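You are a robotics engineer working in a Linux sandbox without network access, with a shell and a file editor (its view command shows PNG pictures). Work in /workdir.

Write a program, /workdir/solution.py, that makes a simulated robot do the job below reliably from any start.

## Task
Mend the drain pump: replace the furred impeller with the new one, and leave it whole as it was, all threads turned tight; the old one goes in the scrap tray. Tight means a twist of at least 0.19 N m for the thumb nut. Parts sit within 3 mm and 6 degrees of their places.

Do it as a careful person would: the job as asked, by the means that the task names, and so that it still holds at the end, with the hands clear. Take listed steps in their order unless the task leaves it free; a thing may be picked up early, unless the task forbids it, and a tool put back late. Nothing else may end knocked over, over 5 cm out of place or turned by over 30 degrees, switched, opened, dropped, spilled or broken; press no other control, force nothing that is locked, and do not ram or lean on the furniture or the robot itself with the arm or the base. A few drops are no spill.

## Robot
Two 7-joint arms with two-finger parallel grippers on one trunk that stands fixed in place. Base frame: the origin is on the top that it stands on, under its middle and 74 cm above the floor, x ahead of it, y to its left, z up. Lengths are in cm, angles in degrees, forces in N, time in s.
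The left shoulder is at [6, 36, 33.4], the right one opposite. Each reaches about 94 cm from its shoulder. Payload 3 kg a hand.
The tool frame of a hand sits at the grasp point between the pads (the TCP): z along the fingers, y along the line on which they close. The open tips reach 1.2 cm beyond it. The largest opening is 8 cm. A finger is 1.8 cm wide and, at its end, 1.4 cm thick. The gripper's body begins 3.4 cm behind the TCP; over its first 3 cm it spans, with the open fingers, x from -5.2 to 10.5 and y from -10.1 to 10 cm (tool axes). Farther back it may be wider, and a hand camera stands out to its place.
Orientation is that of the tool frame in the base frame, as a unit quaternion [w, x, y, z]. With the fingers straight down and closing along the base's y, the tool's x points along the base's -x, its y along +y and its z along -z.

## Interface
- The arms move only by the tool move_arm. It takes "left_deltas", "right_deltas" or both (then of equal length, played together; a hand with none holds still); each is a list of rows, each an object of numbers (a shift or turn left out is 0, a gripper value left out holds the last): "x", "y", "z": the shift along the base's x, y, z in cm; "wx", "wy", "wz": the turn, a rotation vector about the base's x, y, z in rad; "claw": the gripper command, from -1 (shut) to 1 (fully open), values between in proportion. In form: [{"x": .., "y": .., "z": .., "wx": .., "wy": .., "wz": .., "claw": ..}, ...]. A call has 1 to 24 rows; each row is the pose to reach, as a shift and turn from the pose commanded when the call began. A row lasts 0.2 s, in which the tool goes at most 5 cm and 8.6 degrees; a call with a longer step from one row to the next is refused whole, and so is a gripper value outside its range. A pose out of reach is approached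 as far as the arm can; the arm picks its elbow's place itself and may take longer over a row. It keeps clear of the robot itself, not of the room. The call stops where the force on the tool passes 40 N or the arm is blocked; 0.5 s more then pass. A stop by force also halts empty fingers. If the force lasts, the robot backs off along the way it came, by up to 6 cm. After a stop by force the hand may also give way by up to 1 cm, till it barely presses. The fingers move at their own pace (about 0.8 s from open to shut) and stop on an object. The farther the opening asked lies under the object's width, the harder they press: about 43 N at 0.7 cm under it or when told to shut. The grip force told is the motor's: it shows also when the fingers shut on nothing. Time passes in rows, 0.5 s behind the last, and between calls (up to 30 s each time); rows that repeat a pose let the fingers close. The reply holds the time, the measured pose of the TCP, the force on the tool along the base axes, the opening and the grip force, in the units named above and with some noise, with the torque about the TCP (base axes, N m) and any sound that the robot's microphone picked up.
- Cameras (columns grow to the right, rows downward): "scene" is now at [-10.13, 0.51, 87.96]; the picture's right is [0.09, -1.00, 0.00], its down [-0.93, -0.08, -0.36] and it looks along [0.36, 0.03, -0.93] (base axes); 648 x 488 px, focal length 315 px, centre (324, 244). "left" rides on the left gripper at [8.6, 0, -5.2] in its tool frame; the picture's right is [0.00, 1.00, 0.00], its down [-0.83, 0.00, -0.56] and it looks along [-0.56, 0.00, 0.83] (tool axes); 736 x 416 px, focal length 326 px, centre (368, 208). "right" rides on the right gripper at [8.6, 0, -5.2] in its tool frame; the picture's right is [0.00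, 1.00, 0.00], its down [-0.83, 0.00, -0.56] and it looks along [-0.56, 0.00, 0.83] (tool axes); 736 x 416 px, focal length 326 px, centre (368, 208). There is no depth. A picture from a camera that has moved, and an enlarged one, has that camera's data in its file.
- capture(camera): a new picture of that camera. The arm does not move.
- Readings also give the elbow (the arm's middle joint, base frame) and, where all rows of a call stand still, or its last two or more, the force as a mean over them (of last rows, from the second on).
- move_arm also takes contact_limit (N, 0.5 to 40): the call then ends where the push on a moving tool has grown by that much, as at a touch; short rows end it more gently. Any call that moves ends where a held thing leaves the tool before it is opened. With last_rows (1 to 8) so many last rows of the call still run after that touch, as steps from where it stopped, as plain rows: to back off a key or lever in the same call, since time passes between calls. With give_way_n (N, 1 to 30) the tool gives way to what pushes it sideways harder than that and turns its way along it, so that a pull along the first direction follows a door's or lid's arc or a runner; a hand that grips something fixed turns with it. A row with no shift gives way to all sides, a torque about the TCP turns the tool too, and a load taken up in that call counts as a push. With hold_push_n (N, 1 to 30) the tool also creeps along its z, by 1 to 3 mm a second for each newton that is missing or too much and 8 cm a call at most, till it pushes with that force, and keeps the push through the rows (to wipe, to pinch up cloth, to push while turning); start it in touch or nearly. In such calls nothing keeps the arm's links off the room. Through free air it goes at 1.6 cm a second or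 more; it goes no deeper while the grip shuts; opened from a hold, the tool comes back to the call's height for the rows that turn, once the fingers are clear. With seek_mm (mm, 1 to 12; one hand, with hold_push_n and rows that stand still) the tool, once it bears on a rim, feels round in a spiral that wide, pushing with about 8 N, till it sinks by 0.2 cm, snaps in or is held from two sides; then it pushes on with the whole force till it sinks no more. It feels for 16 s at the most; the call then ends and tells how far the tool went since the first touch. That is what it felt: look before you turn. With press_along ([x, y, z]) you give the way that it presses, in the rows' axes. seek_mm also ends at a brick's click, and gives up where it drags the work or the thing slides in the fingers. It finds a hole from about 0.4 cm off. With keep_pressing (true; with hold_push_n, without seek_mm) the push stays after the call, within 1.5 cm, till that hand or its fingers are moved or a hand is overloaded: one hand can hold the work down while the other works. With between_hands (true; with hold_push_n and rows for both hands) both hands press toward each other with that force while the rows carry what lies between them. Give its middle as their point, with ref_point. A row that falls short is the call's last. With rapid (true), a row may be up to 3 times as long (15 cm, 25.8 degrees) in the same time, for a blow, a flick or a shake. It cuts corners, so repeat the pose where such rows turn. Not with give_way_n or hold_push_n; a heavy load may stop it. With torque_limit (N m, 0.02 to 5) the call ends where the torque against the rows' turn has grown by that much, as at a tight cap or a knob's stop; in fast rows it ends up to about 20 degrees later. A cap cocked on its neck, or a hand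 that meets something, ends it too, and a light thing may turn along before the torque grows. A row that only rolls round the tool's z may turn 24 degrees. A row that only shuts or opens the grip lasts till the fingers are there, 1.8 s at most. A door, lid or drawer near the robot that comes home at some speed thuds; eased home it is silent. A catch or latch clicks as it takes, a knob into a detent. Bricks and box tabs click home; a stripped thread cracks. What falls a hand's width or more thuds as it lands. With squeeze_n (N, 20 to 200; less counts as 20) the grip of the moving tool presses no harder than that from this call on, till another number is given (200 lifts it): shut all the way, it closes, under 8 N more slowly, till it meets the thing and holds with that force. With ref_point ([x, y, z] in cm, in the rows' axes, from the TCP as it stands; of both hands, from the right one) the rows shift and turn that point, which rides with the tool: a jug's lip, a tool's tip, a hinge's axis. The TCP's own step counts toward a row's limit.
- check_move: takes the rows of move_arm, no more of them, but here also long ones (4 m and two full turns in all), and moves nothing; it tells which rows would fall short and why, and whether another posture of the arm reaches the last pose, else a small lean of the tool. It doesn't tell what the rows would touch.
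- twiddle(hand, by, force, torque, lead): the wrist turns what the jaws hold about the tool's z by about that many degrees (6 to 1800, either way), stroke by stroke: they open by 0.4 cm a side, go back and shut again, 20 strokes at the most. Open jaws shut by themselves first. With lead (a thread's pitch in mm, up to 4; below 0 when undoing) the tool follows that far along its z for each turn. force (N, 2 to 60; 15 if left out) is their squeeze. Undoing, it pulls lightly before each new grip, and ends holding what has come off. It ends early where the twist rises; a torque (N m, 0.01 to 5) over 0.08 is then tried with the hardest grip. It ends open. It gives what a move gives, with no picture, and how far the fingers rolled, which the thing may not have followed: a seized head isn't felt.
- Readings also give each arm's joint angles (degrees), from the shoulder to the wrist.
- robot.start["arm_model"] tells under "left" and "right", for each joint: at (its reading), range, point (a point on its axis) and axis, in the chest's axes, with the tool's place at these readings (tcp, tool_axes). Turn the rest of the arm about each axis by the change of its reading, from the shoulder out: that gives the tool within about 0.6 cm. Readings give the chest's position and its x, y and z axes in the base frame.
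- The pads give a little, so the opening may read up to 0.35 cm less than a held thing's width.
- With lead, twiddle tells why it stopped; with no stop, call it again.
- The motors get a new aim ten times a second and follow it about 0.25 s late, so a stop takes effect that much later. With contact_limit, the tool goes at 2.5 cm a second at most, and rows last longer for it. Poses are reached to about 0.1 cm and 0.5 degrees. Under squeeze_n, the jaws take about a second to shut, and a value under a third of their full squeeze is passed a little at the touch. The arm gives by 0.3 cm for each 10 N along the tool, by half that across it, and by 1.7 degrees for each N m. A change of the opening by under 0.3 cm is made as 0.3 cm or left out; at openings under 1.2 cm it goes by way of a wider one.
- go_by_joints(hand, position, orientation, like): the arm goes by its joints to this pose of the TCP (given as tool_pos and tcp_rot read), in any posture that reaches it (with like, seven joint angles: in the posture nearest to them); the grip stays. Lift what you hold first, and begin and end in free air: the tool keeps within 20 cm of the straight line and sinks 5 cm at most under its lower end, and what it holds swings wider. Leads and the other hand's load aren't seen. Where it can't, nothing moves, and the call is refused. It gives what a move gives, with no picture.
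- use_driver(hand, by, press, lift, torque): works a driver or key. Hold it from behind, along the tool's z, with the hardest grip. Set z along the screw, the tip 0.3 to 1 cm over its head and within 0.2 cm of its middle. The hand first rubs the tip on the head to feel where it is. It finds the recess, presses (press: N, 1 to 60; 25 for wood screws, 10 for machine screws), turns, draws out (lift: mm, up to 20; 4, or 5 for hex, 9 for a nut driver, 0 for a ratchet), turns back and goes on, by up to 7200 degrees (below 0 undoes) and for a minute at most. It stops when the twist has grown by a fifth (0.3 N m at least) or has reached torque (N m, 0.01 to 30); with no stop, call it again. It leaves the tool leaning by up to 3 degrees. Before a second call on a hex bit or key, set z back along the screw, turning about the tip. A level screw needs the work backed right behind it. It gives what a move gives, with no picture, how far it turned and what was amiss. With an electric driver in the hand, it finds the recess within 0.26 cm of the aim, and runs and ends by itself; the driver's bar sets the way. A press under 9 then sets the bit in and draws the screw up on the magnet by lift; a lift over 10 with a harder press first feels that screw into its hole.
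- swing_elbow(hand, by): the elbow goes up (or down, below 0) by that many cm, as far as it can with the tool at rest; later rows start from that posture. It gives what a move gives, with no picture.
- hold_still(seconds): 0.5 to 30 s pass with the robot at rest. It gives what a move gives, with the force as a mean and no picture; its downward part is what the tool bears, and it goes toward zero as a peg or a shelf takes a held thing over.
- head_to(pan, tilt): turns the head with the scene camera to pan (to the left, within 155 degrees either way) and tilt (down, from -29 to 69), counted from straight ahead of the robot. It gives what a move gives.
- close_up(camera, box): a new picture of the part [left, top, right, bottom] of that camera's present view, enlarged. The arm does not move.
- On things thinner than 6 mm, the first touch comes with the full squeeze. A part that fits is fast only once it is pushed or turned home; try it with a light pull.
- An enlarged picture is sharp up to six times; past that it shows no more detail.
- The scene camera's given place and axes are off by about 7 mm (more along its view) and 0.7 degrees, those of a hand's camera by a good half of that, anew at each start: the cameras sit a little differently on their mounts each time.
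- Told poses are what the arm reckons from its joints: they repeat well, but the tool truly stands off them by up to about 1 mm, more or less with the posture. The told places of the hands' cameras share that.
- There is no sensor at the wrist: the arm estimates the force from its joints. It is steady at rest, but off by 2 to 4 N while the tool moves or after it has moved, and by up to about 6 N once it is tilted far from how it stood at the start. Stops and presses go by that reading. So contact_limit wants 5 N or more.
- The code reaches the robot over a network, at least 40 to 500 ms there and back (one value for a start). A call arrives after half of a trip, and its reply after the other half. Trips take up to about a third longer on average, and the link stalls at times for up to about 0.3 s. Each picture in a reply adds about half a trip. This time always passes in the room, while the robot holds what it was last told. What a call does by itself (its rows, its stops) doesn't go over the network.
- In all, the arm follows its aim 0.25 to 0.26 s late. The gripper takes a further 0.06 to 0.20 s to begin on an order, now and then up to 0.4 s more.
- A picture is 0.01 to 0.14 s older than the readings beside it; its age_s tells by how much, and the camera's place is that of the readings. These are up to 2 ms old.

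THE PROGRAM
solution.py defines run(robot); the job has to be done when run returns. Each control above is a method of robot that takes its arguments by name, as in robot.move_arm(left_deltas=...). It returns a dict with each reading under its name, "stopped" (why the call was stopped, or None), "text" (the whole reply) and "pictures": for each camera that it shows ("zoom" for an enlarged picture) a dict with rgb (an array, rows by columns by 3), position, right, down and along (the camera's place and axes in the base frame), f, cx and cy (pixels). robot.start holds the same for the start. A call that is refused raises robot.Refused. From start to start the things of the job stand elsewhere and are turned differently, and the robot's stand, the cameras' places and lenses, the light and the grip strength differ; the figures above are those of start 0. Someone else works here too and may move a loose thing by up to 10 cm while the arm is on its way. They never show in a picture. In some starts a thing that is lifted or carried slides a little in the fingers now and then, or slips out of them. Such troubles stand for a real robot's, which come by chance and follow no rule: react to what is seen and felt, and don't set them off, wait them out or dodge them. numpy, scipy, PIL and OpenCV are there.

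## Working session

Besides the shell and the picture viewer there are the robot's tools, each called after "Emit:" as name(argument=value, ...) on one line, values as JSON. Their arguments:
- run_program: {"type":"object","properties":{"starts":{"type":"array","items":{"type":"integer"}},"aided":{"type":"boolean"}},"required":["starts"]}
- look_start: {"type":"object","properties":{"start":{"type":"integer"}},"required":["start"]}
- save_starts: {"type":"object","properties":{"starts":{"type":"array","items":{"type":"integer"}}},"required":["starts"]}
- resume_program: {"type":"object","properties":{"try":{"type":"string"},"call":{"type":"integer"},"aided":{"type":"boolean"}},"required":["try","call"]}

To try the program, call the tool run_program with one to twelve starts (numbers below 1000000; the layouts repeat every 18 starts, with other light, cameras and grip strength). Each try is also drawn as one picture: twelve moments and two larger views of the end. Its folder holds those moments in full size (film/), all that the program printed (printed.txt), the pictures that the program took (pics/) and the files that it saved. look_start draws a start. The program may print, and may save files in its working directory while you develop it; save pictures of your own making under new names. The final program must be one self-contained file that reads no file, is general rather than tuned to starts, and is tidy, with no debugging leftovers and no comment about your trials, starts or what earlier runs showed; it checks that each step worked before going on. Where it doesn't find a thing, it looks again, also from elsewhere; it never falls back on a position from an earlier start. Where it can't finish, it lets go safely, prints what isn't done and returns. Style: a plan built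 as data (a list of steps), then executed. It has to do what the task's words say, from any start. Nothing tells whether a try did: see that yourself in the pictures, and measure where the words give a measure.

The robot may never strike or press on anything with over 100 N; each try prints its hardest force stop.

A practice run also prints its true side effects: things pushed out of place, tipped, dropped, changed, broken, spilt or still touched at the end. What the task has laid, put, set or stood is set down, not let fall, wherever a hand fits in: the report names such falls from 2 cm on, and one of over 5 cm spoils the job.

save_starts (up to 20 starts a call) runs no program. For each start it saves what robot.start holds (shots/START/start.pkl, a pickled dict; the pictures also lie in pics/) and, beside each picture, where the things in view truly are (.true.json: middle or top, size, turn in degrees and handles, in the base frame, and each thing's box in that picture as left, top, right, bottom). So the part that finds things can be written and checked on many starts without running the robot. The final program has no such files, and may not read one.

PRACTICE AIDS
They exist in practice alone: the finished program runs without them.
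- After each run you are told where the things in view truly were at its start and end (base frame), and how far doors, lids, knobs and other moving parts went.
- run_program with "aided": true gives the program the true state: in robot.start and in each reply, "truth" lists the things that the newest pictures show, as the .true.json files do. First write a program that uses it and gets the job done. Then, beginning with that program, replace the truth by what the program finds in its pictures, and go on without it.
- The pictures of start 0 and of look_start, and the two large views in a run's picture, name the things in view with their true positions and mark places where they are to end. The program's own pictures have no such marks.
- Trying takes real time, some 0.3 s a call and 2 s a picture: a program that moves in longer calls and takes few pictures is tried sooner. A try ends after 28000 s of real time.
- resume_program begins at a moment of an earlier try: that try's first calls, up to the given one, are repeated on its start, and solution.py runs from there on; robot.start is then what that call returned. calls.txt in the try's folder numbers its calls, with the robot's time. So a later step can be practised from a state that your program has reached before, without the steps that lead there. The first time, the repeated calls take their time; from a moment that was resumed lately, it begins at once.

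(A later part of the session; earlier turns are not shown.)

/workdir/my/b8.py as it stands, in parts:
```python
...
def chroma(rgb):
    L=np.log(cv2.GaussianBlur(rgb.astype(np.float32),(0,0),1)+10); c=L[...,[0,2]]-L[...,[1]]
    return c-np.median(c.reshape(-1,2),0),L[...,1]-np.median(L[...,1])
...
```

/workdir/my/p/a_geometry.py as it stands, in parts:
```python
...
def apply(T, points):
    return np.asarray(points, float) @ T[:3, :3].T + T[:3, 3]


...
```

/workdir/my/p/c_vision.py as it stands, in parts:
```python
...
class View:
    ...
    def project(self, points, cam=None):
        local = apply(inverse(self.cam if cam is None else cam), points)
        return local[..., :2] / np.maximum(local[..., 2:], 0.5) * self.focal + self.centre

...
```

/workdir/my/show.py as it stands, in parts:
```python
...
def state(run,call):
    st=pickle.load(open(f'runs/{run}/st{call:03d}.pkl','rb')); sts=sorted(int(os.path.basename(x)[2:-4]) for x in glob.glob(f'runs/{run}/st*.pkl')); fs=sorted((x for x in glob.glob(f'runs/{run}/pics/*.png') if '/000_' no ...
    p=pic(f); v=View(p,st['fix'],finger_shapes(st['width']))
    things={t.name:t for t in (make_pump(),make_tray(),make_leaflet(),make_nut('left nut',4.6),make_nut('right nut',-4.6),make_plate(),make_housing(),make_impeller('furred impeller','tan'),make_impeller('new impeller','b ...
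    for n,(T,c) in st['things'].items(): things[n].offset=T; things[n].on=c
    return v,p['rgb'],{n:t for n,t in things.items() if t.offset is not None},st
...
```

View /workdir/my/v.png

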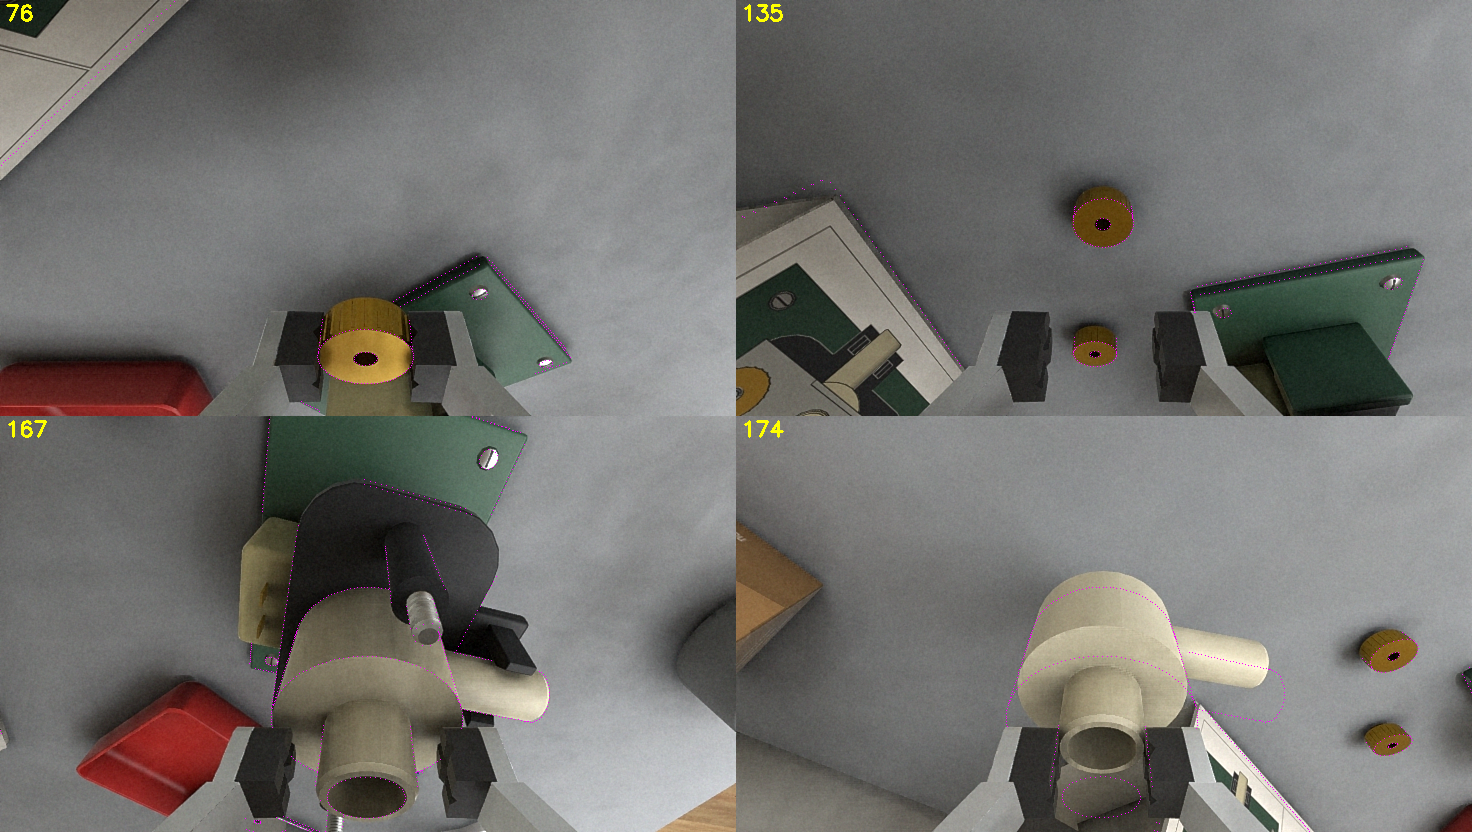

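```bash
cd /workdir && sed -n '/^\[167 /,/^\[176 /p' runs/023_start1/log.txt | cut -c1-130; tail -7 runs/023_start1/log.txt | cut -c1-130; cat > my/o3.py <<'E'
from show import *
def hs(v,P):
    u,w=v.project(P).astype(int).T; ok=(u>0)&(u<736)&(w>0)&(w<416); c=v.chroma[w[ok],u[ok]]
    return f'hue {np.percentile(np.degrees(np.arctan2(c[:,1],c[:,0])),[20,50,80]).round()} sat {np.percentile(np.hypot(*c.T),[20,50,80])}' if ok.any() else ''
for c,n in ((135,'right nut'),(135,'left nut'),(81,'left nut'),(32,'left nut'),(164,'pump housing'),(167,'pump housing'),(28,'pump'),(28,'new impeller'),(28,'scrap tray'),(24,'leaflet')):
    v,rgb,th,_=state('023_start1',c)
    for k,P in th[n].marks.items():
        if not k.startswith('not'): print(c,n,k,hs(v,apply(th[n].T,P)))
E
python3 my/o3.py
```

```text
[167 282s]   pic
[167 282s] best_fit [-0.01, -0.01, -0.01, -0.0, -0.06, -0.15] 0.92 cpu0.0
[168 284s]   mv r 1 {'squeeze_n': 200} [26.06, 2.02, 12.3] F [2.33, -0.44, 2.23] Tz 0.1 w 2.52 g 41.1 j 66.6 -25.4  ["right joints
[169 286s]   mv r 7 {'contact_limit': 15} [26.05, 1.98, 14.77] F [-0.1, -1.2, -2.8] Tz -0.05 w 2.45 g 41.0 j 89.1 -34.8  ["right j
[170 287s]   mv r 3  [26.08, 2.03, 18.37] F [0.4, 0.5, -3.0] Tz 0.04 w 2.45 g 40.6 j 110.3 -26.7  ["right joints allow a turn abou
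[173 291s]   mv r 16  [44.07, -28.05, 11.38] F [0.2, 0.2, 0.7] Tz -0.01 w 2.45 g 41.7 j 82.3 -3.3  ["right joints allow a turn abo
[174 291s]   pic
[174 291s] best_fit [-0.26, 0.0, -0.14, 0.03, 2.63, 0.49] 0.44 cpu0.2
[174 291s] !!!! TROUBLE the pump housing doesn't sit in the jaws as it should
[175 295s]   mv r 18 {'contact_limit': 15} [44.04, -27.98, 19.3] F [0.4, -0.2, -3.0] Tz -0.12 w 2.45 g 41.5 j 111.1 -2.8  ["right 
[175 295s] ==== take_off pump housing
[178 297s]   mv r 5  [43.92, -27.96, 11.31] F [-2.0, -1.4, 1.6] Tz -0.09 w 2.45 g 41.3 j 82.6 -4.3  ["right joints allow a turn ab
[179 297s]   pic
[179 297s] best_fit [-0.16, 0.01, 0.32, 0.05, 1.52, -0.19] 0.43 cpu0.2
[179 297s] !!!! TROUBLE the pump housing doesn't sit in the jaws as it should
[180 302s]   mv r 18 {'contact_limit': 15} [43.97, -28.0, 19.3] F [1.6, -0.9, -1.5] Tz -0.11 w 2.45 g 41.3 j 112.0 -2.9  ["right j
[180 302s] ==== take_off pump housing
[183 304s]   mv r 5  [44.02, -28.01, 11.27] F [1.0, -1.4, 0.3] Tz 0.04 w 2.45 g 40.7 j 82.1 -5.8  ["right joints allow a turn abou
[184 304s]   pic
[184 304s] best_fit [-0.33, 0.01, 0.2, -0.1, 4.03, -1.01] 0.42 cpu0.2
[184 304s] !!!! TROUBLE the pump housing doesn't sit in the jaws as it should
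[185 308s]   mv r 18 {'contact_limit': 15} [44.03, -28.05, 19.28] F [-1.1, 0.1, -4.3] Tz -0.12 w 2.45 g 40.8 j 112.4 -3.7  ["right
[185 308s] ==== take_off pump housing
[188 310s]   mv r 5  [44.03, -28.0, 11.35] F [0.3, -1.9, 0.4] Tz 0.08 w 2.45 g 41.4 j 82.4 -7.6  ["right joints allow a turn about
[189 310s]   pic
[189 310s] best_fit [-0.25, 0.01, 0.34, -0.03, 2.95, 0.08] 0.47 cpu0.2
[189 310s] !!!! TROUBLE the pump housing doesn't sit in the jaws as it should
[190 315s]   mv r 18 {'contact_limit': 15} [44.02, -27.96, 19.34] F [-0.7, 0.1, -1.7] Tz -0.04 w 2.45 g 40.5 j 113.6 -5.2  ["right
[185 308s]   mv r 18 {'contact_limit': 15} [44.03, -28.05, 19.28] F [-1.1, 0.1, -4.3] Tz -0.12 w 2.45 g 40.8 j 112.4 -3.7  ["right
[185 308s] ==== take_off pump housing
[188 310s]   mv r 5  [44.03, -28.0, 11.35] F [0.3, -1.9, 0.4] Tz 0.08 w 2.45 g 41.4 j 82.4 -7.6  ["right joints allow a turn about
[189 310s]   pic
[189 310s] best_fit [-0.25, 0.01, 0.34, -0.03, 2.95, 0.08] 0.47 cpu0.2
[189 310s] !!!! TROUBLE the pump housing doesn't sit in the jaws as it should
[190 315s]   mv r 18 {'contact_limit': 15} [44.02, -27.96, 19.34] F [-0.7, 0.1, -1.7] Tz -0.04 w 2.45 g 40.5 j 113.6 -5.2  ["right
135 right nut brass hue [-75. -74. -74.] sat [1.14 1.2  1.26]
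135 left nut brass hue [-73. -72. -72.] sat [0.94 0.98 1.  ]
81 left nut brass hue [-80. -79. -78.] sat [0.74 0.83 0.91]
32 left nut brass hue [-74. -74. -74.] sat [1.01 1.03 1.05]
164 pump housing cream hue [-73. -71. -70.] sat [0.13 0.14 0.19]
167 pump housing cream hue [-73. -71. -67.] sat [0.11 0.15 0.18]
28 pump green hue [-148. -141.  -62.] sat [0.05 0.19 0.22]
28 pump brass hue [-92. -91. -90.] sat [0.28 0.3  0.34]
28 pump cream hue [-73. -69. -67.] sat [0.09 0.16 0.19]
28 new impeller blue hue [123. 129. 133.] sat [0.42 0.6  0.7 ]
28 scrap tray red hue [-6. -5. -3.] sat [1.02 1.14 1.38]
24 leaflet green hue [-143. -138.   -4.] sat [0.05 0.3  0.33]
24 leaflet blue hue [134. 134. 134.] sat [0.6 0.6 0.6]
24 leaflet paper hue [-56. -53. -51.] sat [0.06 0.07 0.07]
```

```bash
cd /workdir && sed -n '/^\[144 /,/^\[165 /p' runs/023_start1/log.txt | grep -E ' mv|ck' | cut -c1-120; python3 my/show.py 023_start1 2 151 155
```

```text
[145 252s]   mv r 1 {'squeeze_n': 200} [26.09, 2.04, 12.41] F [-0.67, -2.24, 2.88] Tz -0.02 w 4.35 g 41.1 j 28.1 -24.7  
[146 254s]   mv r 7 {'contact_limit': 15} [26.1, 2.03, 14.88] F [-0.4, -0.9, -2.8] Tz -0.07 w 4.35 g 40.5 j 29.0 -28.3  
[147 255s]   mv r 3  [26.13, 2.07, 18.5] F [0.4, -0.3, -2.6] Tz -0.12 w 4.35 g 40.7 j 28.8 -31.9  ["right joints allow a
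[150 259s]   mv r 15  [43.9, -28.09, 7.75] F [0.1, 0.0, -1.0] Tz 0.01 w 4.35 g 41.1 j 3.6 -46.8  ["right joints allow a 
[151 259s] check_hold clamp plate (-0.07 0.00 1.73 y-90.0 l0.0) cpu0.0
[154 266s]   mv r 24  [26.05, 35.03, 7.69] F [0.6, -1.8, -0.8] Tz -0.02 w 4.35 g 40.9 j 44.5 -54.5  ["right joints allow
[155 266s] check_hold clamp plate (-0.07 0.00 1.73 y-90.0 l0.0) cpu0.0
[156 267s]   mv r 2  [26.07, 34.98, 7.76] F [-0.3, -1.5, -1.4] Tz -0.03 w 4.35 g 40.9 j 44.6 -55.0  ["right joints allow
[157 271s]   mv r 15 {'contact_limit': 6} [26.13, 34.98, 1.7] F [0.7, -1.3, 2.0] Tz -0.1 w 4.35 g 40.8 j 41.3 -55.0 stop
[158 272s]   mv r 1  [26.14, 34.97, 1.69] F [0.99, -1.57, 2.0] Tz -0.09 w 6.53 g 0.0 j 41.3 -55.0  ["right joints allow 
[159 273s]   mv r 4  [26.15, 34.97, 7.66] F [1.1, -1.4, -1.7] Tz -0.07 w 6.53 g 0.1 j 43.5 -55.4  ["right joints allow a
[163 278s]   mv r 14  [25.92, 2.0, 18.27] F [0.4, 0.9, -0.2] Tz 0.01 w 4.25 g 0.0 j 69.4 -58.4  ["right joints allow a t
[165 279s]   mv r 3  [26.04, 1.95, 15.81] F [0.8, 0.3, 0.7] Tz 0.0 w 4.25 g 0.0 j 77.1 -51.7  ["right joints allow a tur
```

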